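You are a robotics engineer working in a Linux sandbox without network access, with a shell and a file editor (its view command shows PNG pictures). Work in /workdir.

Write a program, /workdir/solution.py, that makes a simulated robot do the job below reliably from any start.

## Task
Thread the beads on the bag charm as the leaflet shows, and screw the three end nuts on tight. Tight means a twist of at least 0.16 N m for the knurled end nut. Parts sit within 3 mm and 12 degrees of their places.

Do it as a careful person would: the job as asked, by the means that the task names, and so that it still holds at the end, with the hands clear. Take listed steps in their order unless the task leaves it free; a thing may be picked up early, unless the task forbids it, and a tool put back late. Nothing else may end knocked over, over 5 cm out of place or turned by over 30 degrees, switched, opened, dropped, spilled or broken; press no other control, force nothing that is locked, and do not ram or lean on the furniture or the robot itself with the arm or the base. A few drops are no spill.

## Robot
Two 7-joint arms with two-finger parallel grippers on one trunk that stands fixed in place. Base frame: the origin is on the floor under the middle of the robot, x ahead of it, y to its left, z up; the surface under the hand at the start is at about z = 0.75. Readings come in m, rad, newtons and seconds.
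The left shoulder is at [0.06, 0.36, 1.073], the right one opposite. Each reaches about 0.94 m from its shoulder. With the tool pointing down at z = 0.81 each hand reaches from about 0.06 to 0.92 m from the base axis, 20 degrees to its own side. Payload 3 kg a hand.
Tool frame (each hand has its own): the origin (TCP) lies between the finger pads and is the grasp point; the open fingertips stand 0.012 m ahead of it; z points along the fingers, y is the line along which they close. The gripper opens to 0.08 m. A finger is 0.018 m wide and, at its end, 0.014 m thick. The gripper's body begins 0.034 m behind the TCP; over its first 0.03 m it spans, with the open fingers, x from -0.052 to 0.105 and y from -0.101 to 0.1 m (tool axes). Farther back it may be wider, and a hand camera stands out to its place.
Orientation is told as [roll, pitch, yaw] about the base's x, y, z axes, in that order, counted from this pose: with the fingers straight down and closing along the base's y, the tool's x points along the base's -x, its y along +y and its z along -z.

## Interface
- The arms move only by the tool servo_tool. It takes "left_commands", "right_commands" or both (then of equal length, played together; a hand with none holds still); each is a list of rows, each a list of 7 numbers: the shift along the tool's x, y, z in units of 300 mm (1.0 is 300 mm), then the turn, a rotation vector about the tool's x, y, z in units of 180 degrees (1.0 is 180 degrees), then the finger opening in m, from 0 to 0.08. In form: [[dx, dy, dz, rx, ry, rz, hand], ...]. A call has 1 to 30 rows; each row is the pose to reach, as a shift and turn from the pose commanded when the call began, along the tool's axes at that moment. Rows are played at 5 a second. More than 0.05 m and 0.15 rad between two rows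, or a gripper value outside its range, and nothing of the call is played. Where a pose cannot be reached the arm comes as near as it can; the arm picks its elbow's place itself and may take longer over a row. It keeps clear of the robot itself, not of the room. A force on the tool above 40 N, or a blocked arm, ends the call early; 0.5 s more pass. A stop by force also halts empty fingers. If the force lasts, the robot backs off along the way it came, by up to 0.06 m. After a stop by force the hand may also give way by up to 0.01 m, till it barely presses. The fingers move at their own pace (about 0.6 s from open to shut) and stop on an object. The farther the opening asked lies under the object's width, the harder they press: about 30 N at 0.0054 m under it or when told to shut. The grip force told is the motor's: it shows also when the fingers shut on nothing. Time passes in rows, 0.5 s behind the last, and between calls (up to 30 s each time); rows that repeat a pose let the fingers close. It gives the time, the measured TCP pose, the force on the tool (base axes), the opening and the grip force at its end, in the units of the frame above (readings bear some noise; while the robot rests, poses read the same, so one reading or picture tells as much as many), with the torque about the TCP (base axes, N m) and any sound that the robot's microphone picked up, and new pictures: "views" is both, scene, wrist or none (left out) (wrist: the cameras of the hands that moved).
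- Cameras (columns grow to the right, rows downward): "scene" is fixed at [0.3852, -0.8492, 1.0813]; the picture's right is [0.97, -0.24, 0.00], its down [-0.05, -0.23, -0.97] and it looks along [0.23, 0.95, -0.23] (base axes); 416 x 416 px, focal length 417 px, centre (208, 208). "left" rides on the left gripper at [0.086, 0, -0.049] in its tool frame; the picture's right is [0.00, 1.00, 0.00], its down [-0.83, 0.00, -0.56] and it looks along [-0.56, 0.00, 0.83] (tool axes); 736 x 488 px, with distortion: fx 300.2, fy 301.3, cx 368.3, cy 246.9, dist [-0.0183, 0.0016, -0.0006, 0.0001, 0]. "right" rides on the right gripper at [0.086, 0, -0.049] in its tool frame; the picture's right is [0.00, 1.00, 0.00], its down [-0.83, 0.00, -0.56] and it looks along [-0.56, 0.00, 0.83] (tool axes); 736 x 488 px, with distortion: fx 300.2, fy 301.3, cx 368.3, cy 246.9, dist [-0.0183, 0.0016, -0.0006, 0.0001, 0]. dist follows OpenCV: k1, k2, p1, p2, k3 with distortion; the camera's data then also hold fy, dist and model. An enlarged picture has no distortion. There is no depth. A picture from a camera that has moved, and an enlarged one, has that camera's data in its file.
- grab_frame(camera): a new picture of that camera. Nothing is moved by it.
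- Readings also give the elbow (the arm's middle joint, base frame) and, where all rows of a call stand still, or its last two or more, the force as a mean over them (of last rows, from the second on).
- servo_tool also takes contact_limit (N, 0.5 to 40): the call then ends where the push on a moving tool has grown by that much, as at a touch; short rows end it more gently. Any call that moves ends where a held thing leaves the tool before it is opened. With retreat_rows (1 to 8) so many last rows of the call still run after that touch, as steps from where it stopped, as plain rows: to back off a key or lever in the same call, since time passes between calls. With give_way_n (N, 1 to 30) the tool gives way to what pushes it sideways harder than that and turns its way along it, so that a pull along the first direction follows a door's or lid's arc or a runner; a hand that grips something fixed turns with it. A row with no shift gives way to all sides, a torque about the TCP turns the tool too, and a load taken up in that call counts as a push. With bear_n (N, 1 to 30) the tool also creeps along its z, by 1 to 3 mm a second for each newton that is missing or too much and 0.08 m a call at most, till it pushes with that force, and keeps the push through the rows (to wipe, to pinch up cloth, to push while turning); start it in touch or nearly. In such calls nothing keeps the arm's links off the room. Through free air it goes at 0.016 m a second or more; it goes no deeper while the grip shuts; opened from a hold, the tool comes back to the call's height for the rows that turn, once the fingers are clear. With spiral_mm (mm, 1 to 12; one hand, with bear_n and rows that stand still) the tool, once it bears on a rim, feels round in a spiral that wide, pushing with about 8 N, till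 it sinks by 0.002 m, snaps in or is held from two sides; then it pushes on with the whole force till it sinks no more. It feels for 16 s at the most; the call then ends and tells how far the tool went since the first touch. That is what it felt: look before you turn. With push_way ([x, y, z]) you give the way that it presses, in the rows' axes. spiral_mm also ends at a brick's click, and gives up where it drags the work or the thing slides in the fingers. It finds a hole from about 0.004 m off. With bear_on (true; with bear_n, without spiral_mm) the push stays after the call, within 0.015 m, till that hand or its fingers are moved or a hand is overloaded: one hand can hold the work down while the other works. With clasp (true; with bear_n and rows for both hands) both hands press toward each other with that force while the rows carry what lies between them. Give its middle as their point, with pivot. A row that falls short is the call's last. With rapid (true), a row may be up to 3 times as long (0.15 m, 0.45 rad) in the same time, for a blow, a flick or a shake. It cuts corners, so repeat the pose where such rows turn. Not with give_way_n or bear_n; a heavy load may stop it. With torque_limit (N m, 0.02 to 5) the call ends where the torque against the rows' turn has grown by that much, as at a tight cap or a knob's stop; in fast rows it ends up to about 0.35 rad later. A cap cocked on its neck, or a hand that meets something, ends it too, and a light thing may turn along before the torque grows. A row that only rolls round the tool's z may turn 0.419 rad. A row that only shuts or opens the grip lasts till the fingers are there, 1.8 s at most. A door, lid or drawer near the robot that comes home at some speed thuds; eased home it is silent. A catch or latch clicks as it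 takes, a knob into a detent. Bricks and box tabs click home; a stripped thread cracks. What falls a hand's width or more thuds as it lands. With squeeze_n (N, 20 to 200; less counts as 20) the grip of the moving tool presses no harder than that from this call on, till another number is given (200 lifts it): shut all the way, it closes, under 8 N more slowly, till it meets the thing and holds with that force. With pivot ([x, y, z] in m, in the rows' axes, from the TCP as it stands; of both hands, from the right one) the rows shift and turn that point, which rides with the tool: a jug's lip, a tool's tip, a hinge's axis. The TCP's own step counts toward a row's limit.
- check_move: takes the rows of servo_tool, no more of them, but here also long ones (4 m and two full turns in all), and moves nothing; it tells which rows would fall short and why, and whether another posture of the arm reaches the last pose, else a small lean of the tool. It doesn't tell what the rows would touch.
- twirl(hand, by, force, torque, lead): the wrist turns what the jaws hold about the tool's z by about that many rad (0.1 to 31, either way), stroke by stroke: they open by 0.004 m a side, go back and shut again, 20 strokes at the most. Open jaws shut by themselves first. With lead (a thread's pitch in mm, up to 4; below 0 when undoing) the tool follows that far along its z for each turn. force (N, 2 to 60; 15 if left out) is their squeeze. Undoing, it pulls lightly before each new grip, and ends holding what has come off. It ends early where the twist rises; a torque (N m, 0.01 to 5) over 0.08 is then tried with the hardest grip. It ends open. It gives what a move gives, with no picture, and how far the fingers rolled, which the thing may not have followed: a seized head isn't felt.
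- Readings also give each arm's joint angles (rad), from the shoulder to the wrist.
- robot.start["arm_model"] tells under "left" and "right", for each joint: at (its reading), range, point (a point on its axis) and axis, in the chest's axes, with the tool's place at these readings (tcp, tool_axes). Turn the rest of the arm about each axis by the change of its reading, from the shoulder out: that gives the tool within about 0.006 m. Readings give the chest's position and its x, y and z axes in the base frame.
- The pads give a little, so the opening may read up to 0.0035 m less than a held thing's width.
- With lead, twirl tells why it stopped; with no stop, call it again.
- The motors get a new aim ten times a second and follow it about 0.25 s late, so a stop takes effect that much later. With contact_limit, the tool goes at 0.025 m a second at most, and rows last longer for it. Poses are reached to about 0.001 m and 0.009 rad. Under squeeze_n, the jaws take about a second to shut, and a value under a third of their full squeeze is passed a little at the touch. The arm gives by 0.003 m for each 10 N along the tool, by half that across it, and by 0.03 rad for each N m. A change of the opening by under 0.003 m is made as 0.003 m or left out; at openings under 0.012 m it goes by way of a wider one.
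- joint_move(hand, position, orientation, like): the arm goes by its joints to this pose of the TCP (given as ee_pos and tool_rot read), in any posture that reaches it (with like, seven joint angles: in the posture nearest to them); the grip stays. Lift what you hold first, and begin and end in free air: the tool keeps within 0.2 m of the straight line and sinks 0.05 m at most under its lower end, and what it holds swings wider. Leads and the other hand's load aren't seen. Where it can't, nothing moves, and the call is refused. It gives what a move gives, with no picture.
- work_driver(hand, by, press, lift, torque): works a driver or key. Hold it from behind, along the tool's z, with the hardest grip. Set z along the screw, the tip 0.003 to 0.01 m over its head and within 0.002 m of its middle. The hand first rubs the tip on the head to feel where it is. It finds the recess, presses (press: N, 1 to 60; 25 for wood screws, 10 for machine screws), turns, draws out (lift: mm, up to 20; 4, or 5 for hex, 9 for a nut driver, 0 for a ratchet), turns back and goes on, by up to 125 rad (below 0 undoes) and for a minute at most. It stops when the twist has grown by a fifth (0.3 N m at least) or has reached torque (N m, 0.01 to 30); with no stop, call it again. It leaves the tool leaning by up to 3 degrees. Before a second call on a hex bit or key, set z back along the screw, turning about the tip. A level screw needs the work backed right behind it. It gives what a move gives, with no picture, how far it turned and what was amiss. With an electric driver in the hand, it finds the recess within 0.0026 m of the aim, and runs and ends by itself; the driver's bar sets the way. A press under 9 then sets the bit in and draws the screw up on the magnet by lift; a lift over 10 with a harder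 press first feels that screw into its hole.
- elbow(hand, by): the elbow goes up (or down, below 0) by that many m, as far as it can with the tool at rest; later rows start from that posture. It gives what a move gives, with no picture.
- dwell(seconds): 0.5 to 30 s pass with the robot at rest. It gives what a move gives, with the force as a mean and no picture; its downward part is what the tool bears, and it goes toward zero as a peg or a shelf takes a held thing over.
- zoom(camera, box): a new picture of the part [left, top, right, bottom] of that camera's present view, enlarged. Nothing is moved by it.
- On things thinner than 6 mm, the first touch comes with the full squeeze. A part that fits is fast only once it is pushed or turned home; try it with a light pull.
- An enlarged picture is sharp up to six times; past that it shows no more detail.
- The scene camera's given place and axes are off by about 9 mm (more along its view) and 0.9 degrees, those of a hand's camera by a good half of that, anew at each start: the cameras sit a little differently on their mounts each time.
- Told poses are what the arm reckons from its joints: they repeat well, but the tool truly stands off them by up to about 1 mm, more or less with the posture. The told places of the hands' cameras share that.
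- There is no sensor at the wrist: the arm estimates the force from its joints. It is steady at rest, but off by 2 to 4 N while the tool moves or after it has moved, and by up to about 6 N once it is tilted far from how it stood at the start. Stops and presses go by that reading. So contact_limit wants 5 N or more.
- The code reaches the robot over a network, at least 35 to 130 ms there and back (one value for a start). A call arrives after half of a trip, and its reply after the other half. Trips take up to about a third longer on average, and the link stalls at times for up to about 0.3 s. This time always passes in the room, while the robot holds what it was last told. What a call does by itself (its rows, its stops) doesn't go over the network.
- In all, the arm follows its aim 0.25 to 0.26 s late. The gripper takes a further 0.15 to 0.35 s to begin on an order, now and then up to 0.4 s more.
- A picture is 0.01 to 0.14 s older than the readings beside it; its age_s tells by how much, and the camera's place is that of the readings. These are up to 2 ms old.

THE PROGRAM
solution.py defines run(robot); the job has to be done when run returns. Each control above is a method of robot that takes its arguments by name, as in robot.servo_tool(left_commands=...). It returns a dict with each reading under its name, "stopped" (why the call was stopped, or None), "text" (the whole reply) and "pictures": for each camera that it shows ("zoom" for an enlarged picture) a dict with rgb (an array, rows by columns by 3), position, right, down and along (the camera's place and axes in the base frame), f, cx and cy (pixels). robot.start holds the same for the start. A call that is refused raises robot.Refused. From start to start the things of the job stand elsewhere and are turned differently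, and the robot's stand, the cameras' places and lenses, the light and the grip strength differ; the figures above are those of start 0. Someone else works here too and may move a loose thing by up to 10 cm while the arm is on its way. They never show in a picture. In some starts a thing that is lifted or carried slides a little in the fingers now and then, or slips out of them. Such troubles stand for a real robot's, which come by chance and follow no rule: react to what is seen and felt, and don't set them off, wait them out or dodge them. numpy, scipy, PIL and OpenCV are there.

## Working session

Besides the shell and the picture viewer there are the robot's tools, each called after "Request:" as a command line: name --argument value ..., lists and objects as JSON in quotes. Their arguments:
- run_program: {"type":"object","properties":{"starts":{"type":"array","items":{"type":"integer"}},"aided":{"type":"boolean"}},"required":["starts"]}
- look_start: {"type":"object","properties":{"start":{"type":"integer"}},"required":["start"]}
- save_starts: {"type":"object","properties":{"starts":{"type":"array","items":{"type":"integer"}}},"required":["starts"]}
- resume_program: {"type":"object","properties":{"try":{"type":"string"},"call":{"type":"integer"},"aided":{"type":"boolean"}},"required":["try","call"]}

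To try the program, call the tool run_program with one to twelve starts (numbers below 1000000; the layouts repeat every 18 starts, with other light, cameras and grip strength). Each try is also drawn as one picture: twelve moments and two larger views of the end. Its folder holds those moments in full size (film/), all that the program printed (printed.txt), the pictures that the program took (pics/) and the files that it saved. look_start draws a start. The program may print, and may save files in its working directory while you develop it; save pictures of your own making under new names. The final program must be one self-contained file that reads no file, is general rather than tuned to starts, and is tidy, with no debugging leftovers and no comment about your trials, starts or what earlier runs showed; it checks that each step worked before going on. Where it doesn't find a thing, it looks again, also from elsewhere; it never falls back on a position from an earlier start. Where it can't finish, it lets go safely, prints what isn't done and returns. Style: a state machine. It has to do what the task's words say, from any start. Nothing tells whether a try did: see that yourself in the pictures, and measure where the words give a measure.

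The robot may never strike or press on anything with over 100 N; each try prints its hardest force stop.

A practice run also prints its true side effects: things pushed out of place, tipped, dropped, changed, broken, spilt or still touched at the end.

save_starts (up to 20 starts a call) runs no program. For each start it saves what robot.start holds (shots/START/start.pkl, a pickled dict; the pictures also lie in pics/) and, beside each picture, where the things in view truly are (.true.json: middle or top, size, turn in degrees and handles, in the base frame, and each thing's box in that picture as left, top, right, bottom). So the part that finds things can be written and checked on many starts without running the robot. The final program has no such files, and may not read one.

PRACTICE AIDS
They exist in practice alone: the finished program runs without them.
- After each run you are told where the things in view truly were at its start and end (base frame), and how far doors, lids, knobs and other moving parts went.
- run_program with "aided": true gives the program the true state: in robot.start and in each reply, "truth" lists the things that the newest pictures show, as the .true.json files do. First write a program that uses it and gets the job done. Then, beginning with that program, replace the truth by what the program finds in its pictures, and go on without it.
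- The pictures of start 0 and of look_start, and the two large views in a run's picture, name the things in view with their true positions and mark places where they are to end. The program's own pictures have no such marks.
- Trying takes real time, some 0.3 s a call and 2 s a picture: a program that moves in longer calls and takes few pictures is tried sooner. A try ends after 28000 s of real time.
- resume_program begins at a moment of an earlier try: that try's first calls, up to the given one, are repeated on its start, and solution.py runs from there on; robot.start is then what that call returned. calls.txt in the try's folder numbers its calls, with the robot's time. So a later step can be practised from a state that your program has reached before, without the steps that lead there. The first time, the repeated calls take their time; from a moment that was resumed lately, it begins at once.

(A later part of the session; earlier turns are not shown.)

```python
    pad = MM * np.array([[(8.55, 1, 9.8), (8.55, 8, 9.8)], [(8.55, 9.45, 9), (8.55, 9.45, -4.5)],
                         [(6, 8.2, -5.3), (-8, 8.2, -5.3)], [(-8.55, 7, -5.3), (-8.55, 1, -5.3)]])
    pads = [pad + [0, gap / 2, 0] for gap in gaps]
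    edges = [segments(np.concatenate([one, one[:, ::-1] * [1, -1, 1]]), 10) for one in pads]
    shifts = grid(*[span(16 * MM, 1.6 * MM)] * 3)
    coarse = sum(view.support(DARK, 5, points + shifts[:, None], tangents).mean(axis=1)
                 for view, (points, tangents) in zip(views, edges))

    def score(x, blur):
        spin = turn(x[3:]).T
        fit = np.mean([view.support(DARK, blur, points @ spin + x[:3], tangents @ spin)
                       for view, (points, tangents) in zip(views, edges)])
        return fit - 0.001 * np.sum((x[3:] / 0.006) ** 2)

    best = np.r_[shifts[coarse.argmax()], 0, 0, 0]
    for blur, step in ((3, 1), (1.2, 0.3), (1.2, 0.1)):
        best, fit = climb(lambda x: score(x, blur), best, step * np.repeat([MM, 0.01], 3), 400)
    return best[:3], turn(best[3:]), fit


def standing_support(views, cue, blur, corners, count, places):
    """How well the pictures show a chain of straight edges that stands at each place (x, y, yaw)."""
    points, tangents = segments(list(zip(corners, corners[1:])), count)
    scores = []
    for some in np.array_split(places, len(places) // 4000 + 1):
        spins = turn(np.outer(-some[:, 2], UP))
        placed = points @ spins + (some * LEVEL)[:, None]
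        scores.append(np.mean([view.support(cue, blur, placed, tangents @ spins) for view in views], axis=(0, 2)))
    return np.concatenate(scores)


def find_board(views, places, blurs):
    """The place (x, y, yaw) of the dark work board, and the fit's score."""
    x, y = BOARD_HALF - 3 * MM
    corners = [(a, b, BOARD_TOP) for a, b in ((-x, -y), (-x, y), (x, y), (x, -y), (-x, -y))]
    best = places[standing_support(views, DARK, blurs[0], corners, 10, places).argmax()]
    for blur in blurs:
        best, score = climb(lambda place: standing_support(views, DARK, blur, corners, 10, place[None])[0],
                            best, blur * np.array([MM, MM, 0.005]))
    return best, score


def find_leaflet(views, board):
    """Place (x, y, yaw) and backward lean of the leaflet that stands behind the board, and the score."""
    def support(places, lean, blur):
        foot = np.array([0, LEAFLET_HALF_WIDTH, TABLE_TOP + 3 * MM])
        top = foot + LEAFLET_HEIGHT * np.array([np.sin(lean), 0, np.cos(lean)])
        return standing_support(views, SHARP, blur, [top, foot, foot * [1, -1, 1], top * [1, -1, 1]], 24, places)

    behind = board + 0.19 * heading(board[2])
    places = behind + grid(span(0.06, 0.006), span(0.09, 0.006), span(0.15, 0.03))
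    leans = (0.42, 0.5, 0.58)
    scores = np.array([support(places, lean, 3) for lean in leans])
    which, where = np.unravel_index(scores.argmax(), scores.shape)
    best = np.r_[places[where], leans[which]]
    for blur in (3, 1.5, 0.7):
        best, score = climb(lambda x: support(x[None, :3], x[3], blur)[0], best,
                            blur * np.array([MM, MM, 0.005, 0.01]), 300)
    return best, score


def part_support(views, cue, blur, shape, centres, axis):
    """How well the pictures show a part at each of the centres; the blur is a length."""
    middle = centres.mean(axis=0)
    scores = []
    for view in views:
        points, tangents, weights = shape.edges(axis, view.sight(middle))
        found = view.support(cue, round(view.pixels(blur, middle)), centres[:, None] + points, tangents)
        scores.append(0.3 + (found - 0.3) @ weights / 48)
    return np.mean(scores, axis=0)


def kinds_by_colour(view, centre):
    ring = circle(view.sight(centre), 16)
    spots = centre + np.concatenate([ring * radius * MM for radius in (3, 4.4, 5.8)])
    colours = view.sample(view.rgb, view.project(spots))
    vivid = colours[np.argsort(np.ptp(colours, axis=1))[len(colours) // 3:]] ** 2
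    red, green, blue = np.median(vivid / (vivid.sum(axis=1, keepdims=True) + 1e-6), axis=0)
    if red > 0.5 and green < 0.27:
        return ('red',)
    if red < 0.24:
        return ('teal',)
    return ('gold',) if blue < 0.24 else ('white', 'nut')


def spot_parts(view, scene):
    """The round things of a part's size that a picture from afar shows on the board or the table."""
    cells = scene.ground(2 * MM) + 7 * MM * UP
    cells = cells[view.sees(cells, 14)]
    if not len(cells):
        return
    sight = view.sight(cells)[:, None]
    spokes = unit(np.cross(sight, circle(view.axes[:, 2], 20)))
    blur = round(view.pixels(0.7 * MM, cells.mean(axis=0)), 1)
    scores = np.max([view.support(STRONG, blur, cells[:, None] + radius * spokes, np.cross(sight, spokes)).mean(axis=1)
                     for radius in (7.2 * MM, 8.6 * MM)], axis=0)
    at = view.project(cells)
    while scores.max() > 0.4:
        best = scores.argmax()
        centre = cells[best]
        if not scene.hides(centre, view.eye, 5 * MM):
            near = centre + grid(span(3 * MM, MM / 2), span(3 * MM, MM / 2), [0])
            kinds = sorted(kinds_by_colour(view, centre),
                           key=lambda kind: -part_support([view], SHARP, 0, SHAPES[kind], near, UP).max())
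            yield Part(tuple(kinds), centre, UP, scores[best])
        scores[np.linalg.norm(at - at[best], axis=1) < view.pixels(14 * MM, centre)] = 0


def fit_part(views, kind, near):
    """The best pose for a part of this kind near a point, be it upright, lying or upside down."""
    shape = SHAPES[kind]
    standing = [UP, -UP] if kind == 'nut' else [UP]
    lying = [heading(15 * DEG * k) for k in range(12 * len(standing))]
    fits = []
    for axes in [[axis] for axis in standing] + [lying]:
        heights = np.array([TABLE_TOP, BOARD_TOP]) + shape.extent(axes[0], -UP)
        centres = near * LEVEL + grid(span(15 * MM, 1.25 * MM), span(15 * MM, 1.25 * MM), heights)
        scores = np.array([part_support(views, OUTLINE, 0.5 * MM, shape, centres, axis) for axis in axes])
        which, where = np.unravel_index(scores.argmax(), scores.shape)
        tilts = np.array(across(axes[which]))

        def axis_of(x):
            return unit(axes[which] + x[3:] @ tilts)

        best = np.r_[centres[where], 0, 0]
        for blur in (0.3 * MM, 0.15 * MM):
            best, score = climb(lambda x: part_support(views, OUTLINE, blur, shape, x[None, :3], axis_of(x))[0],
                                best, blur * np.array([1.5, 1.5, 1.5, 250, 250]), 150)
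        fits.append(Part((kind,), best[:3], axis_of(best), score))
    return max(fits, key=lambda part: part.score)


def measure_part(views, guess):
    """The part that close views show near a guess."""
    def best_of(kinds):
        return max((fit_part(views, kind, guess.centre) for kind in kinds), key=lambda part: part.score)

    part = best_of(guess.kinds)
    kinds = kinds_by_colour(views[0], part.centre)
    return part if set(kinds) <= set(guess.kinds) and part.kind in kinds else best_of(kinds)


def find_tip(views, guess, reach):
    """The tip of a brass pin within reach of a guess whose height is about right, and the fit's score."""
    def support(tips, blur):
        scores = []
        for view in views:
            points, tangents, _ = PIN_TIP.edges(UP, view.sight(guess))
            bare = points[:, 2] > -5.5 * MM
            pixels = round(view.pixels(blur, guess))
            scores.append(view.support(YELLOW, pixels, tips[:, None] + points[bare], tangents[bare]).mean(axis=1))
        return np.mean(scores, axis=0) - 0.01 * ((tips[:, 2] - guess[2]) / MM) ** 2

    tips = guess + grid(span(reach, MM / 2), span(reach, MM / 2), span(MM * (len(views) - 1), MM / 2))
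    best = tips[support(tips, 0.3 * MM).argmax()]
    return climb(lambda tip: support(tip[None], 0.1 * MM)[0], best, [0.2 * MM] * 3)


def find_on_pin(view, kind, tip, heights):
    """The part of this kind that a picture shows on a pin, with its centre at one of the heights."""
    centres = tip * LEVEL + grid(span(MM, MM / 2), span(MM, MM / 2), heights)
    scores = part_support([view], OUTLINE, 0.2 * MM, SHAPES[kind], centres, UP)
    return Part((kind,), centres[scores.argmax()], UP, scores.max())


def find_in_hand(view, arm):
    """The held part as a picture shows it, in the tool's frame. Its distance from the camera is not seen."""
    at, axes = arm.measured()
    part = arm.held.out_of(at, axes)
    slide = np.cross(view.sight(part.centre), axes[:, 1])
    centres = part.centre + grid(span(7 * MM, MM / 4), span(MM, MM / 2)) @ np.array([slide, axes[:, 1]])
    fits = []
    for tilt in span(30 * DEG, 5 * DEG):
        axis = turn(tilt * axes[:, 1]) @ part.axis
        scores = part_support([view], OUTLINE, 0.2 * MM, part.shape, centres, axis)
        fits.append(part._replace(centre=centres[scores.argmax()], axis=axis, score=scores.max()))
    return max(fits, key=lambda fit: fit.score).into(at, axes)


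# ---------------------------------------------------------------- the arms

def finger_points(gap):
    """Points on the two fingers, in the tool's frame."""
    x, y, z, side = grid((-1, 0, 1), (0, 0.5, 1), (12, 9, 6, 3, 0, -5, -11, -18, -26), (-1, 1)).T
    wide, thick = np.interp(z, (-26, 0), (10.5, 8.7)), np.interp(z, (-26, -5), (25.5, 14.3))
    return MM * np.stack([x * wide, side * (gap / 2 / MM + y * thick), z], axis=1)


# Spheres (x, y, z, radius) that cover the gripper's body, its camera and the wrist, in the tool's frame.
HAND_SPHERES = MM * np.vstack([
    grid((-21, 0, 21), span(102, 12.75), [-34], [3]), grid((-32, 32), span(102, 12.75), (-55, -95), [3]),
    grid((-52, -40), (-16, 0, 16), (-45, -82), [3]),
    *[grid([x], (-13, 0, 13), [z], [3]) for x, z in ((93, -48), (110, -69), (91, -82), (75, -62))],
    [(45, 0, -87, 10), (57, 0, -82, 10), (68, 0, -76, 10), (0, 0, -135, 52), (0, 0, -205, 60)]])


class Arm:
    """One arm with its gripper and camera."""

    def __init__(self, robot, name, side):
        self.robot, self.name, self.side = robot, name, side
        self.reading = robot.start
        chest_axes = np.array(robot.start['chest axes'])
        self.shoulder = np.array(robot.start['chest position']) + np.array([0.06, 0.36 * side, 0]) @ chest_axes
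        self.home = Pose(np.array([0.36, 0.38 * side, 1.02]), 0.0, 0.0)
        self.pose, self.aim = self.home, None
        self.gap = min(self.opening, 0.08)
        self.held = None
        self.start_afresh()
        picture = robot.start['pictures'][name]
        self.focal, self.middle = picture['f'], np.array([picture['cx'], picture['cy']])
        self.size = np.array(picture['rgb'].shape[1::-1])
        self.correction = np.zeros(3), np.eye(3)
        self.mount = self.in_tool(self.view_of(picture))

    # -- readings

    @property
    def opening(self):
        return self.reading[self.name + '_finger_gap']

    def measured(self):
        spin = Rotation.from_euler('xyz', self.reading[self.name + '_tool_rot']).as_matrix()
        return np.array(self.reading[self.name + '_ee_pos']), spin * [-1, 1, -1]

    def start_afresh(self):
        """Take the measured pose for the one that the arm has been told."""
        at, axes = self.aim = self.measured()
        yaw = self.pose.yaw + wrapped(np.arctan2(-axes[0, 1], axes[1, 1]) - self.pose.yaw)
        self.pose = Pose(at, yaw, np.arctan2(axes[:, 2] @ heading(yaw), -axes[2, 2]))

    def holds(self, kind):
        return abs(self.opening - (2 * SHAPES[kind].radius - 1.3 * MM)) < 2 * MM

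    # -- reach

    def azimuth(self, point):
        return np.arctan2(point[1] - self.shoulder[1], point[0] - self.shoulder[0])

    def twist(self, pose):
        """The wrist's roll; it is positive where the camera swings out to the arm's own side."""
        return -self.side * (pose.yaw - self.azimuth(pose.at))

    def wrist(self, pose):
        axis = pose.axes[:, 2]
        flange = pose.at - 0.207 * axis
        out = flange - self.shoulder
        return flange - 0.088 * unit(out - (out @ axis) * axis)

    def stretch(self, pose):
        return np.linalg.norm(self.wrist(pose) - self.shoulder)

    def strain(self, pose):
        """A cost for taking this pose; it is infinite where the arm cannot."""
        stretch, twist = self.stretch(pose), self.twist(pose)
        if stretch > MOST_REACH or not -1.65 < twist < 3.3:
            return np.inf
        return 250 * max(0.0, stretch - 0.703) + 0.2 * abs(twist - 0.5)

    # -- motion

    def play(self, rows, goal, **limits):
        """Play rows (shift, turn, opening) that end at the goal pose. Tells whether they were cut short."""
        rows = [[float(value) for value in (*shift / 0.3, *spin / np.pi, gap)] for shift, spin, gap in rows]
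        self.reading = self.robot.servo_tool(**{self.name + '_commands': rows}, **limits)
        self.pose, self.gap = goal, rows[-1][-1]
        if self.reading['stopped']:
            self.start_afresh()
            return True
        # The joints stick a little, so only a share of a small miss is put down to the aim.
        at, axes = self.measured()
        miss, tilt = at - goal.at, rotation_vector(axes @ goal.axes.T)
        self.aim = (at - 0.75 * np.clip(miss, -0.6 * MM, 0.6 * MM),
                    turn(-0.75 * np.clip(tilt, -0.007, 0.007)) @ axes)
        return False

    def follow(self, poses, **limits):
        """Go through the poses, one a row. Tells whether the arm was stopped."""
        for first in range(0, len(poses), 20):
            some = poses[first:first + 20]
            at, axes = self.aim
            rows = [((pose.at - at) @ axes, rotation_vector(axes.T @ pose.axes), self.gap) for pose in some]
            shift, spin, gap = rows[0]
            count = int(max(np.linalg.norm(shift) / 0.048, np.linalg.norm(spin) / 0.145)) + 1
            lead_in = [(shift * k / count, spin * k / count, gap) for k in range(1, count)]
            if self.play(lead_in + rows, some[-1], **limits):
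                return True
        return False

    def move(self, *goals, step=45 * MM):
        """Go straight from goal to goal through free air and come to rest at the last."""
        for _ in range(3):
            poses = [pose for a, b in zip((self.pose, *goals), goals) for pose in a.toward(b, step)]
            if self.follow(poses + poses[-1:]):
                raise Setback(f"the {self.name} arm was stopped: {self.reading['stopped']}")
            at, axes = self.measured()
            goals = goals[-1:]
            if (np.linalg.norm(at - self.pose.at) < 1.8 * MM
                    and np.linalg.norm(rotation_vector(axes.T @ self.pose.axes)) < 0.025):
                return
        raise Setback(f'the {self.name} arm falls short of its aim')

    def lower(self, height, step=1.5 * MM):
        """Go straight down to a height or till something is touched. Tells how much of the way is left."""
        goal = self.pose.at_height(height)
        if not self.follow(self.pose.toward(goal, step), contact_limit=7):
            return 0.0
        self.pose = goal.at_height(self.pose.at[2])
        self.aim = self.pose.at, self.pose.axes
        return self.pose.at[2] - height

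    def rise(self, by):
        self.move(self.pose.shifted(by * UP), step=20 * MM)

    def set_fingers(self, gap):
        aim, still = self.aim, np.zeros(3)
        self.play([(still, still, gap)], self.pose, squeeze_n=SQUEEZE)
        self.aim = aim

    def stroke(self, goal, gap):
        """Open, swing back by a stroke, grip again and roll clockwise by a stroke, to end at the goal."""
        at, axes = self.aim
        still, shift = np.zeros(3), (goal.at - at) @ axes
        back = goal.yaw + STROKE - self.pose.yaw
        count = int(np.ceil(abs(back) / 0.418))
        rows = [(still, still, gap)] + [(still, -back * UP * (k + 1) / count, gap) for k in range(count)]
        rows += [(shift, -back * UP, gap)] + [(shift, (STROKE * k / 4 - back) * UP, 0.0) for k in range(5)]
        if self.play(rows, goal, squeeze_n=SQUEEZE):
            raise Setback(f"the {self.name} arm was stopped: {self.reading['stopped']}")

    def tighten(self, torque):
        """Turn what is between the fingers a little. Tells whether it resisted with that torque."""
        self.reading = self.robot.twirl(hand=self.name, by=1.2, force=60, torque=torque)
        self.gap = self.opening
        self.start_afresh()
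        return 'torque asked for' in (self.reading['stopped'] or '')

    # -- camera

    def view_of(self, picture):
        told = Rotation.from_matrix(np.array([picture[way] for way in ('right', 'down', 'along')]).T).as_matrix()
        shift, spin = self.correction
        return View(picture, np.array(picture['position']) + told @ shift, told @ spin)

    def in_tool(self, view):
        at, axes = self.measured()
        view.eye, view.axes = (view.eye - at) @ axes, axes.T @ view.axes
        return view

    def zoom(self, middle, width):
        half = self.size * width / self.size[0] / 2
        middle = np.clip(middle, half, self.size - half)
        box = [int(value) for value in (*(middle - half), *(middle + half))]
        return self.view_of(self.robot.zoom(camera=self.name, box=box)['pictures']['zoom'])

    def look_at(self, point, enlargement):
        at, axes = self.measured()
        return self.zoom(self.mount.project((point - at) @ axes), self.size[0] / enlargement)

    def eye(self, pose):
        return pose.at + pose.axes @ self.mount.eye

    def calibrate(self):
        """Find how the camera really sits, from where it sees the finger pads. Tells whether that worked."""
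        self.correction = np.zeros(3), np.eye(3)
        views, gaps = [], []
        for gap in (60 * MM, 25 * MM):
            self.set_fingers(gap)
            views.append(self.in_tool(self.zoom(self.size * [0.5, 1], 400)))
            gaps.append(self.opening)
        shift, spin, score = fit_pads(views, gaps)
        told = views[0]
        self.mount.eye, self.mount.axes = (told.eye - shift) @ spin, spin.T @ told.axes
        self.correction = (self.mount.eye - told.eye) @ told.axes, told.axes.T @ self.mount.axes
        return score > 0.6


# ---------------------------------------------------------------- what stands where

class Scene:
    """The board with the charm in its fixture, the leaflet behind it and the loose parts."""

    def __init__(self, board, leaflet):
        self.board, self.leaflet = board, leaflet
        self.parts = []

    @property
    def yaw(self):
        return self.board[2]

    @property
    def axes(self):
        return turn(self.yaw * UP)

    def to_base(self, points):
        return self.board * LEVEL + np.asarray(points) @ self.axes.T

    def to_board(self, points):
        return (points - self.board * LEVEL) @ self.axes

    def tip(self, pin):
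        return self.to_base([PIN_SET_BACK, PIN_SPACING * pin, PIN_TOPS[pin]])

    def ground(self, step):
        """Points on the board and on the table round it."""
        points = grid(span(0.27, step), span(0.42, step), [TABLE_TOP])
        points[np.all(np.abs(points[:, :2]) < BOARD_HALF, axis=1), 2] = BOARD_TOP
        return self.to_base(points)

    def block(self, middle, half, top, rounding=0.0):
        return Box(self.to_base([*middle, top - 0.5]), np.array([*half, 0.5]), self.axes, rounding)

    def uprights(self):
        """The fixture's tower, the pins with all that goes on them, and the leaflet."""
        x, y, yaw, lean = self.leaflet
        axes = turn(yaw * UP) @ turn([0, lean, 0])
        half = np.array([0.1, LEAFLET_HALF_WIDTH, LEAFLET_HEIGHT / 2])
        return [self.block((PIN_SET_BACK, 0), (0.015, 0.057), BAR_TOP + 2 * MM, 2 * MM),
                *[self.block((PIN_SET_BACK, PIN_SPACING * pin), (0, 0), top - 3 * MM, 11 * MM)
                  for pin, top in PIN_TOPS.items()],
                Box(np.array([x, y, TABLE_TOP]) + axes @ (half * [1, 0, 1]), half, axes, 6 * MM)]

    def hides(self, point, eye, margin):
        ray = point + np.linspace(0, 1, 100)[:, None] * (eye - point)
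        return any(box.distance(ray).min() < margin for box in self.uprights())

    def obstacles(self, spared=None):
        """All that a hand may meet, but for the part that it goes for."""
        board = self.block((0, 0), BOARD_HALF, BOARD_TOP)
        if spared is not None and spared.bottom < (TABLE_TOP + BOARD_TOP) / 2:
            # A part that lies so close to the board shows best where its edge is.
            local = self.to_board(spared.centre)[:2]
            beyond = np.abs(local) - BOARD_HALF
            edge = beyond.argmax()
            outward = np.sign(local[edge]) * self.axes[:, edge]
            space = beyond[edge] - spared.shape.extent(spared.axis, -outward)
            board = board._replace(centre=board.centre + (space - np.clip(space - 2 * MM, 0, None)) * outward)
        others = [Box(part.centre, np.zeros(3), np.eye(3), 11 * MM) for part in self.parts if part is not spared]
        return [self.block((0, 0), (1, 1), TABLE_TOP), board,
                self.block((PIN_SET_BACK, 0), (0.032, 0.065), BOARD_TOP + 4 * MM), *self.uprights(), *others]

    def trespass(self, pose):
        """How far the hand reaches out, low down, over the table to the sides, where other things stand."""
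        points = self.to_board(pose.at + HAND_SPHERES[:, :3] @ pose.axes.T)
        return max(0.0, np.minimum(np.abs(points[:, 1]) - 0.38, TABLE_TOP + 0.1 - points[:, 2]).max())


def clearance(obstacles, arm, pose, gap, floor=0.0):
    """The least room round the hand. The surface at height floor does not count against the fingers."""
    fingers = pose.at + finger_points(gap) @ pose.axes.T
    body = np.vstack([pose.at + HAND_SPHERES[:, :3] @ pose.axes.T, arm.wrist(pose)])
    radii = np.r_[HAND_SPHERES[:, 3], 0.065]
    near = [box for box in obstacles if box.distance(pose.at) < 0.33]
    return min([1.0] + [(box.distance(body) - radii).min() for box in near]
               + [box.distance(fingers).min() for box in near if box.top > floor + 2.5 * MM])


# ---------------------------------------------------------------- planning

Grasp = namedtuple('Grasp', 'arm pose direct')


def cheapest(options, further_cost):
    """The best of the options (cost, plan), where each plan bears a further cost that is slow to reckon."""
    best, lowest = None, np.inf
    for cost, plan in sorted(options, key=lambda option: option[0]):
        if cost >= lowest:
            break
        cost += further_cost(plan)
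        if cost < lowest:
            best, lowest = plan, cost
    return best


def crowding(scene, obstacles, arm, pose, gap, floor=0.0):
    """A cost for the want of room round the hand; it is infinite where it would touch."""
    room = clearance(obstacles, arm, pose, gap, floor)
    if room < 0.8 * MM:
        return np.inf
    return 3 * max(0.0, 4 - room / MM) + 300 * scene.trespass(pose)


def yaws_for(arm, point, first, step):
    """The yaws, a step apart, to which the wrist can turn."""
    return [yaw for yaw in first + span(2 * np.pi, step) if -1.65 < arm.twist(Pose(point, yaw, 0.0)) < 3.3]


def open_gap(kind):
    return 2 * SHAPES[kind].radius + FINGER_PLAY


def finger_drop(lean):
    """How far the fingers' lowest corner lies under the TCP."""
    return FINGERTIP * np.cos(lean) + PAD_HALF * abs(np.sin(lean))


def release_lean(held):
    """The lean at which to set a held part down, and the quarter turns from upright that it then has left."""
    upright_at = np.arctan2(-held.axis[0], -held.axis[2])
    half_turn = 2 * np.pi if held.kind == 'nut' else np.pi
    for quarters in (0, 1, -1, 2, -2, 3, -3, 4, -4):
        wanted = -upright_at + quarters * np.pi / 2
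        options = wanted + half_turn * np.array([-1, 0, 1])
        wanted = options[np.abs(options).argmin()]
        lean = np.clip(wanted, *LOW_LEANS)
        if abs(lean - wanted) < 21 * DEG:
            return lean, abs(quarters)
    return 0.0, 2


def pin_poses(scene, arm, step, tip):
    """The pose over a pin's tip, with the fingers turned away from the next pin, and two poses beside it."""
    twist = np.pi / 2 + STROKE / 2 if step.kind == 'nut' and arm.side < 0 else 50 * DEG
    over = Pose(tip + 24 * MM * UP, scene.yaw - arm.side * twist, 0.0)
    beside = [over.shifted(over.axes @ (MM * np.array([0, way * 38, -25]))) for way in (1, -1)]
    return over, sorted(beside, key=arm.stretch)


def serves(scene, arm, step):
    over, beside = pin_poses(scene, arm, step, scene.tip(step.pin))
    return max(arm.stretch(over), arm.stretch(beside[0])) < 0.706


def plan_grasp(scene, arms, part, step, failed):
    """The best way to take a part. It is direct if the part can go straight to its pin from there."""
    gap, floor = open_gap(part.kind), part.bottom
    height = 3 * MM if part.kind == 'nut' else 1.3 * MM
    first, spacing = (np.arctan2(part.axis[1], part.axis[0]), np.pi) if part.lying else (scene.yaw, 15 * DEG)
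    options = []
    for arm in arms:
        at_hand = np.linalg.norm(arm.pose.at - part.centre) < 0.15
        serving = serves(scene, arm, step)
        for yaw, lean in itertools.product(yaws_for(arm, part.centre, first, spacing), np.arange(-45, 41, 5) * DEG):
            centred = Pose(part.centre, yaw, lean).at_height(floor + height + finger_drop(lean))
            quarters = release_lean(part.into(centred.at, centred.axes))[1]
            cost = arm.strain(centred) + 2 * abs(lean) + 10 * quarters
            cost += 0.5 * abs(yaw - arm.pose.yaw) if at_hand else 1
            cost += 6 * sum(old.arm is arm and abs(old.pose.yaw - yaw) + abs(old.pose.lean - lean) < 0.2
                            for old in failed)
            for shift in span(6 * MM, MM) if cost < np.inf else ():
                pose = centred.shifted(shift * heading(yaw))
                x, _, z = (part.centre - pose.at) @ pose.axes
                depth = min(PAD_HALF - abs(x), FINGERTIP - z)
                direct = serving and part.axis[2] > 0.95 and abs(lean) < DEG and abs(x) < MM / 2
                if depth > 2.2 * MM:
                    shallow = 3 * max(0.0, 4 - depth / MM) + 0.05 * abs(x) / MM
                    options.append((cost + shallow + (0 if direct else 10), Grasp(arm, pose, direct)))
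    obstacles = scene.obstacles(part)
    return cheapest(options, lambda plan: crowding(scene, obstacles, plan.arm, plan.pose, gap, floor))


def plan_views(scene, arms, part, grasp):
    """An arm and two poses from which it sees a part closely, if possible as it would grasp it."""
    options = []
    for arm in arms:
        for yaw, lean in itertools.product(yaws_for(arm, part.centre, scene.yaw, 15 * DEG),
                                           np.array([0, -15, 15, -30]) * DEG):
            aimed = Pose(part.centre, yaw, lean)
            poses = [aimed.shifted(-aimed.axes @ (MM * np.array([28, way * 20, 68]))) for way in (1, -1)]
            cost = max(arm.strain(pose) for pose in poses) + 4 * abs(lean + 0.05)
            if grasp:
                cost += abs(yaw - grasp.pose.yaw) if arm is grasp.arm else 5
            options.append((cost, (arm, poses)))
    obstacles = scene.obstacles()

    def further_cost(plan):
        arm, poses = plan
        if any(scene.hides(part.centre, arm.eye(pose), 7 * MM) or clearance(obstacles, arm, pose, 30 * MM) < 5 * MM
               for pose in poses):
            return np.inf
        return 300 * max(scene.trespass(pose) for pose in poses)

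    return cheapest(options, further_cost)


def plan_set_down(scene, arms, arm, step):
    """A pose that sets the held part on a free spot of the board, handy for its next grasp."""
    lean, quarters = release_lean(arm.held)
    takers = [other for other in arms if serves(scene, other, step)]
    obstacles = scene.obstacles()
    options = []
    for spot in scene.to_base(grid(span(0.1, 0.025), span(0.25, 0.025), [BOARD_TOP])):
        room = min(box.distance(spot + 7 * MM * UP) for box in obstacles if box.top > BOARD_TOP + MM)
        far = min([np.linalg.norm(spot - taker.shoulder) for taker in ([arm] if quarters else takers)], default=0)
        cost = (200 * max(0.0, 0.05 - room) + 100 * max(0.0, far - (0.66 if quarters else 0.8))
                + 4 * np.linalg.norm(spot - arm.pose.at))
        for yaw in yaws_for(arm, spot, scene.yaw, 30 * DEG) if room > 22 * MM else ():
            pose = Pose(spot, yaw, lean)
            part = arm.held.out_of(pose.at, pose.axes)
            pose = pose.shifted(max(spot[2] - part.bottom, finger_drop(lean)) * UP - (part.centre - spot) * LEVEL)
            options.append((cost + arm.strain(pose) + 0.3 * abs(yaw - arm.pose.yaw), pose))

    def further_cost(pose):
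        # A part that is left lying is taken again with the hand leaning the other way.
        poses = [pose] + [pose._replace(lean=LOW_LEANS[0]).shifted(3 * MM * UP)] * bool(quarters)
        return sum(crowding(scene, obstacles, arm, one, open_gap(arm.held.kind), BOARD_TOP) for one in poses)

    return cheapest(options, further_cost)


# ---------------------------------------------------------------- the job

class Job:
    """The state machine. Each state is a method that returns the next state, or None at the end."""

    MOST_SETBACKS, MOST_SEARCHES, MOST_GRASPS = 8, 6, 12

    # Where the left hand stands (x, y, z, lean); the right hand mirrors it.
    CALIBRATION_POSES = ((0.36, 0.30, 0.95, -30 * DEG), (0.34, 0.24, 0.90, -38 * DEG), (0.40, 0.44, 1.0, -35 * DEG))
    SURVEY_POSES = ((0.56, 0.18, 1.08, 0.0), (0.50, 0.26, 1.14, 0.0), (0.60, 0.16, 1.14, -8 * DEG))
    # The same, counted from the middle of the board.
    LOOKOUTS = ((-0.06, 0.17, 1.06, -10 * DEG), (-0.01, 0.07, 1.03, -15 * DEG), (-0.12, 0.27, 1.02, -5 * DEG))
    TILES = grid((195, 541), (129, 285))

    def __init__(self, robot):
        self.robot = robot
        self.arms = [Arm(robot, 'left', 1), Arm(robot, 'right', -1)]
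        self.arm = self.arms[0]
        self.scene = self.part = self.tip = None
        self.todo = list(STEPS)
        self.mirages = []
        self.on_pin = self.tight = False
        self.surveys = 0
        self.begin_step()

    def begin_step(self):
        self.setbacks = self.searches = self.grasps = 0
        self.failed = []

    @property
    def step(self):
        return self.todo[0]

    def run(self):
        state = self.calibrate
        while state:
            try:
                state = state()
            except (Setback, self.robot.Refused) as trouble:
                print(f'Setback: {trouble}')
                self.setbacks += 1
                state = self.recover if self.setbacks <= self.MOST_SETBACKS else self.give_up

    # -- getting about

    def travel(self, arm, goal):
        """Go to a pose in free air, by the lowest way that is clear."""
        obstacles = self.scene.obstacles() if self.scene else []
        gap = max(arm.gap, arm.opening)

        def room(pose):
            return clearance(obstacles, arm, pose, gap)

        wanted = min(12 * MM, room(arm.pose) - MM, room(goal) - MM)
        routes = [[end.at_height(height) for end in (arm.pose, goal) if end.at[2] < height] + [goal]
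                  for height in (0.0, 0.86, 0.92, 0.98, 1.05)]
        if np.linalg.norm(goal.at - arm.pose.at) > 0.1:
            routes = routes[1:]
        for route in routes:
            if all(room(pose) > wanted for a, b in zip([arm.pose] + route, route) for pose in a.toward(b, 20 * MM)):
                break
        arm.move(*route)

    def use(self, arm):
        """Work with this arm, the other being out of the way."""
        self.arm = arm
        for other in self.arms:
            if other is not arm and np.linalg.norm(other.pose.at - other.home.at) > 0.01:
                self.travel(other, other.home)

    def let_go(self):
        self.arm.set_fingers(max(self.arm.opening + FINGER_PLAY + MM, 15 * MM))
        self.arm.held = None

    # -- finding things

    def calibrate(self):
        for arm in self.arms:
            for x, y, z, lean in self.CALIBRATION_POSES:
                self.travel(arm, Pose(np.array([x, y * arm.side, z]), 0.0, lean))
                if arm.calibrate():
                    break
            else:
                raise Setback(f'the {arm.name} camera does not show the finger pads')
        return self.survey

    def survey(self):
        x, y, z, lean = self.SURVEY_POSES[self.surveys % len(self.SURVEY_POSES)]
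        self.surveys += 1
        views = []
        for arm in self.arms:
            self.use(arm)
            arm.gap = 0.08
            self.travel(arm, Pose(np.array([x, y * arm.side, z]), 0.0, lean))
            views.append(arm.zoom(arm.size / 2, arm.size[0]))
        board, score = find_board(views, grid(0.7 + span(0.2, 0.01), span(0.3, 0.01), span(0.5, 0.05)), (5, 2.5, 1))
        if score < 0.4:
            raise Setback('the work board is not seen')
        leaflet, score = find_leaflet(views, board)
        if score < 0.45:
            raise Setback('the leaflet is not seen')
        self.scene = Scene(board, leaflet)
        return self.search

    def search(self):
        if self.searches >= self.MOST_SEARCHES:
            print(f'No {self.step.kind} part that can be taken was found.')
            return self.give_up
        scene = self.scene
        x, y, z, lean = self.LOOKOUTS[self.searches % len(self.LOOKOUTS)]
        self.searches += 1
        views = []
        for arm in sorted(self.arms, key=lambda arm: arm is not self.arm):
            self.use(arm)
            lookout = Pose(scene.to_base([x, y * arm.side, z]), scene.yaw, lean)
            while arm.stretch(lookout) > 0.68:
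                lookout = lookout.shifted(0.01 * unit(arm.shoulder - lookout.at))
            arm.gap = 0.08
            self.travel(arm, lookout)
            views += [arm.zoom(middle, 390) for middle in self.TILES]
        nearby = scene.board + grid(span(0.02, 0.002), span(0.02, 0.002), span(0.03, 0.01))
        scene.board, _ = find_board(views, nearby, (2, 1))
        scene.parts = []
        for part in sorted((part for view in views for part in spot_parts(view, scene)), key=lambda p: -p.score):
            if all(np.linalg.norm((part.centre - other.centre) * LEVEL) > 16 * MM for other in scene.parts):
                scene.parts.append(part)
        return self.choose

    def choose(self):
        pin, kind = self.step

        def letdowns(part):
            return sum(np.linalg.norm(part.centre - mirage) < 15 * MM for mirage in self.mirages)

        def doubt(part):
            return (2 * letdowns(part) + part.kinds.index(kind) + 8 * max(0.0, 0.6 - part.score)
                    + np.linalg.norm(part.centre - self.scene.tip(4 * pin // 4) - [0, 0.15 * pin, 0]))

        likely = [part for part in self.scene.parts if kind in part.kinds and letdowns(part) < self.searches + 1]
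        if not likely:
            return self.search
        self.part = min(likely, key=doubt)
        return self.inspect

    def inspect(self):
        scene, guess = self.scene, self.part
        plan = plan_views(scene, self.arms, guess, plan_grasp(scene, self.arms, guess, self.step, self.failed))
        if plan is None:
            self.mirages.append(guess.centre)
            return self.choose
        arm, poses = plan
        self.use(arm)
        arm.gap = 30 * MM
        views = []
        for pose in poses:
            self.travel(arm, pose)
            views.append(arm.look_at(guess.centre, 4.5))
        part = measure_part(views, guess)
        if part.score < 0.7:
            self.mirages.append(guess.centre)
            return self.search
        self.part = part
        scene.parts = [other for other in scene.parts
                       if other is not guess and np.linalg.norm(other.centre - part.centre) > 13 * MM] + [part]
        return self.pick if part.kind == self.step.kind else self.choose

    # -- handling a part

    def pick(self):
        scene, part = self.scene, self.part
        if self.grasps >= self.MOST_GRASPS:
            return self.give_up
        self.grasps += 1
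        grasp = plan_grasp(scene, self.arms, part, self.step, self.failed)
        if grasp is None:
            self.mirages.append(part.centre)
            return self.choose
        arm, pose, direct = grasp
        self.failed.append(grasp)
        self.use(arm)
        arm.gap = open_gap(part.kind)
        self.travel(arm, pose.shifted(25 * MM * UP))
        arm.lower(pose.at[2] + 4 * MM, step=4 * MM)
        if arm.pose.at[2] > pose.at[2] + 5 * MM or arm.lower(pose.at[2]) > 2 * MM:
            raise Setback('the fingers came down on something')
        arm.set_fingers(0.0)
        if not arm.holds(part.kind):
            raise Setback(f'the fingers did not close on the {part.kind} part')
        held = part.into(*arm.measured())
        arm.held = held._replace(centre=held.centre * [1, 0, 1])
        scene.parts = [other for other in scene.parts if other is not part]
        arm.rise(25 * MM)
        self.check_grip()
        self.failed.pop()
        return self.align if direct else self.set_down

    def check_grip(self):
        if not self.arm.holds(self.arm.held.kind):
            raise Setback(f'the {self.arm.held.kind} part has slipped out')

    def set_down(self):
        arm = self.arm
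        pose = plan_set_down(self.scene, self.arms, arm, self.step)
        if pose is None:
            raise Setback('there is no free spot on the board')
        self.travel(arm, pose.shifted(20 * MM * UP))
        self.check_grip()
        arm.lower(pose.at[2] + 8 * MM, step=4 * MM)
        arm.lower(pose.at[2] - MM / 2)
        part = arm.held.out_of(*arm.measured())
        self.let_go()
        arm.rise(25 * MM)
        self.part = part._replace(centre=part.centre * LEVEL + (BOARD_TOP + part.shape.half) * UP)
        self.scene.parts.append(self.part)
        return self.inspect

    def align(self):
        arm, scene = self.arm, self.scene
        guess = scene.tip(self.step.pin)
        over, beside = pin_poses(scene, arm, self.step, guess)
        for pose in beside:
            self.travel(arm, pose)
            first = arm.look_at(guess, 5)
            tip, score = find_tip([first], guess, 10 * MM)
            if score > 0.45:
                arm.move(over.shifted((tip - guess) * LEVEL))
                tip, score = find_tip([first, arm.look_at(tip, 6)], tip * LEVEL + guess[2] * UP, 3 * MM)
            if score > 0.45:
                break
        else:
            raise Setback(f'the tip of the {PIN_NAMES[self.step.pin]} pin is not seen')
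        self.tip = tip
        self.check_grip()
        find_in_hand(arm.look_at(arm.held.out_of(*arm.measured()).centre, 6), arm)
        return self.seat if self.step.kind == 'nut' else self.thread

    def feel_for_pin(self, centre_height, slack):
        """Lower the held part over the tip till its centre is at that height, give or take the slack."""
        arm = self.arm
        axes = arm.pose.axes
        offset = axes @ arm.held.centre
        for shift in FEELING_SHIFTS:
            above = self.tip + shift * axes[:, 0] + (arm.held.shape.half + 3 * MM) * UP - offset
            arm.move(arm.pose._replace(at=above), step=5 * MM)
            left = arm.lower(centre_height - offset[2])
            self.check_grip()
            if left < slack:
                return left
            arm.move(arm.pose.at_height(above[2]), step=5 * MM)
        raise Setback(f'the {arm.held.kind} part does not go onto the pin')

    def thread(self):
        arm = self.arm
        self.feel_for_pin(self.tip[2] - arm.held.shape.half - 2 * MM, arm.held.shape.half)
        self.on_pin = True
        self.let_go()
        return self.confirm

    def seat(self):
        arm = self.arm
        self.feel_for_pin(self.tip[2] + THREAD_LENGTH - 3 * MM, 4.8 * MM)
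        start = arm.pose.shifted(-MM / 2 * UP)
        arm.move(start, start._replace(yaw=self.scene.yaw - arm.side * np.pi / 2 - STROKE / 2))
        self.check_grip()
        self.on_pin, arm.held = True, None
        return self.screw

    def screw(self):
        arm = self.arm
        gap = 2 * SHAPES['nut'].radius + 4 * MM
        home = Pose(self.tip + 8.5 * MM * UP, self.scene.yaw - arm.side * np.pi / 2 - STROKE / 2, 0.0)
        for left in np.arange(THREAD_LENGTH, 0.55 * MM, -THREAD_PITCH * STROKE / (2 * np.pi))[1:]:
            arm.stroke(home.shifted(left * UP), gap)
            if not arm.holds('nut'):
                raise Setback('the nut has left the pin')
        arm.set_fingers(gap)
        for _ in range(10):
            arm.gap = gap
            arm.move(home._replace(yaw=home.yaw + 0.9 * STROKE))
            self.tight = arm.tighten(TIGHTENING_TORQUE)
            if self.tight:
                break
        return self.confirm

    def confirm(self):
        arm, (pin, kind) = self.arm, self.step
        below = sum(2 * SHAPES[step.kind].half for step in STEPS[:-len(self.todo)] if step.pin == pin)
        place = self.tip * LEVEL + (self.tip[2] - PIN_TOPS[pin] + BAR_TOP + below + SHAPES[kind].half) * UP
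        arm.move(arm.pose.at_height(self.tip[2] + 40 * MM), step=20 * MM)
        part = find_on_pin(arm.look_at(place, 4.5), kind, self.tip, place[2] + span(5 * MM, MM / 2))
        self.on_pin = False
        if part.score < 0.0:
            raise Setback(f'the {kind} part is not on the {PIN_NAMES[pin]} pin')
        self.todo.pop(0)
        self.tight = False
        self.begin_step()
        return self.choose if self.todo else self.finish

    # -- endings and trouble

    def recover(self):
        arm = self.arm
        if arm.held is None or arm.opening < 8 * MM:
            self.let_go()
        if arm.pose.at[2] < 0.9:
            arm.rise(25 * MM)
        if arm.held is not None:
            return self.set_down
        if self.on_pin:
            return self.confirm
        if self.scene is None:
            return self.survey if self.surveys else self.calibrate
        return self.search

    def finish(self):
        for arm in self.arms:
            self.travel(arm, arm.home)
        print('All beads are threaded and the three end nuts are tight.')

    def give_up(self):
        for action in (self.set_down if self.arm.held else self.let_go, lambda: self.arm.rise(25 * MM),
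                       *[lambda arm=arm: self.travel(arm, arm.home) for arm in self.arms]):
            try:
                action()
            except (Setback, self.robot.Refused) as trouble:
                print(f'Setback: {trouble}')
        print('Not done: ' + ', '.join(f'{kind} on the {PIN_NAMES[pin]} pin' for pin, kind in self.todo))


def run(robot):
    Job(robot).run()
```

```text
New file created successfully at /workdir/dev/sol.py
```

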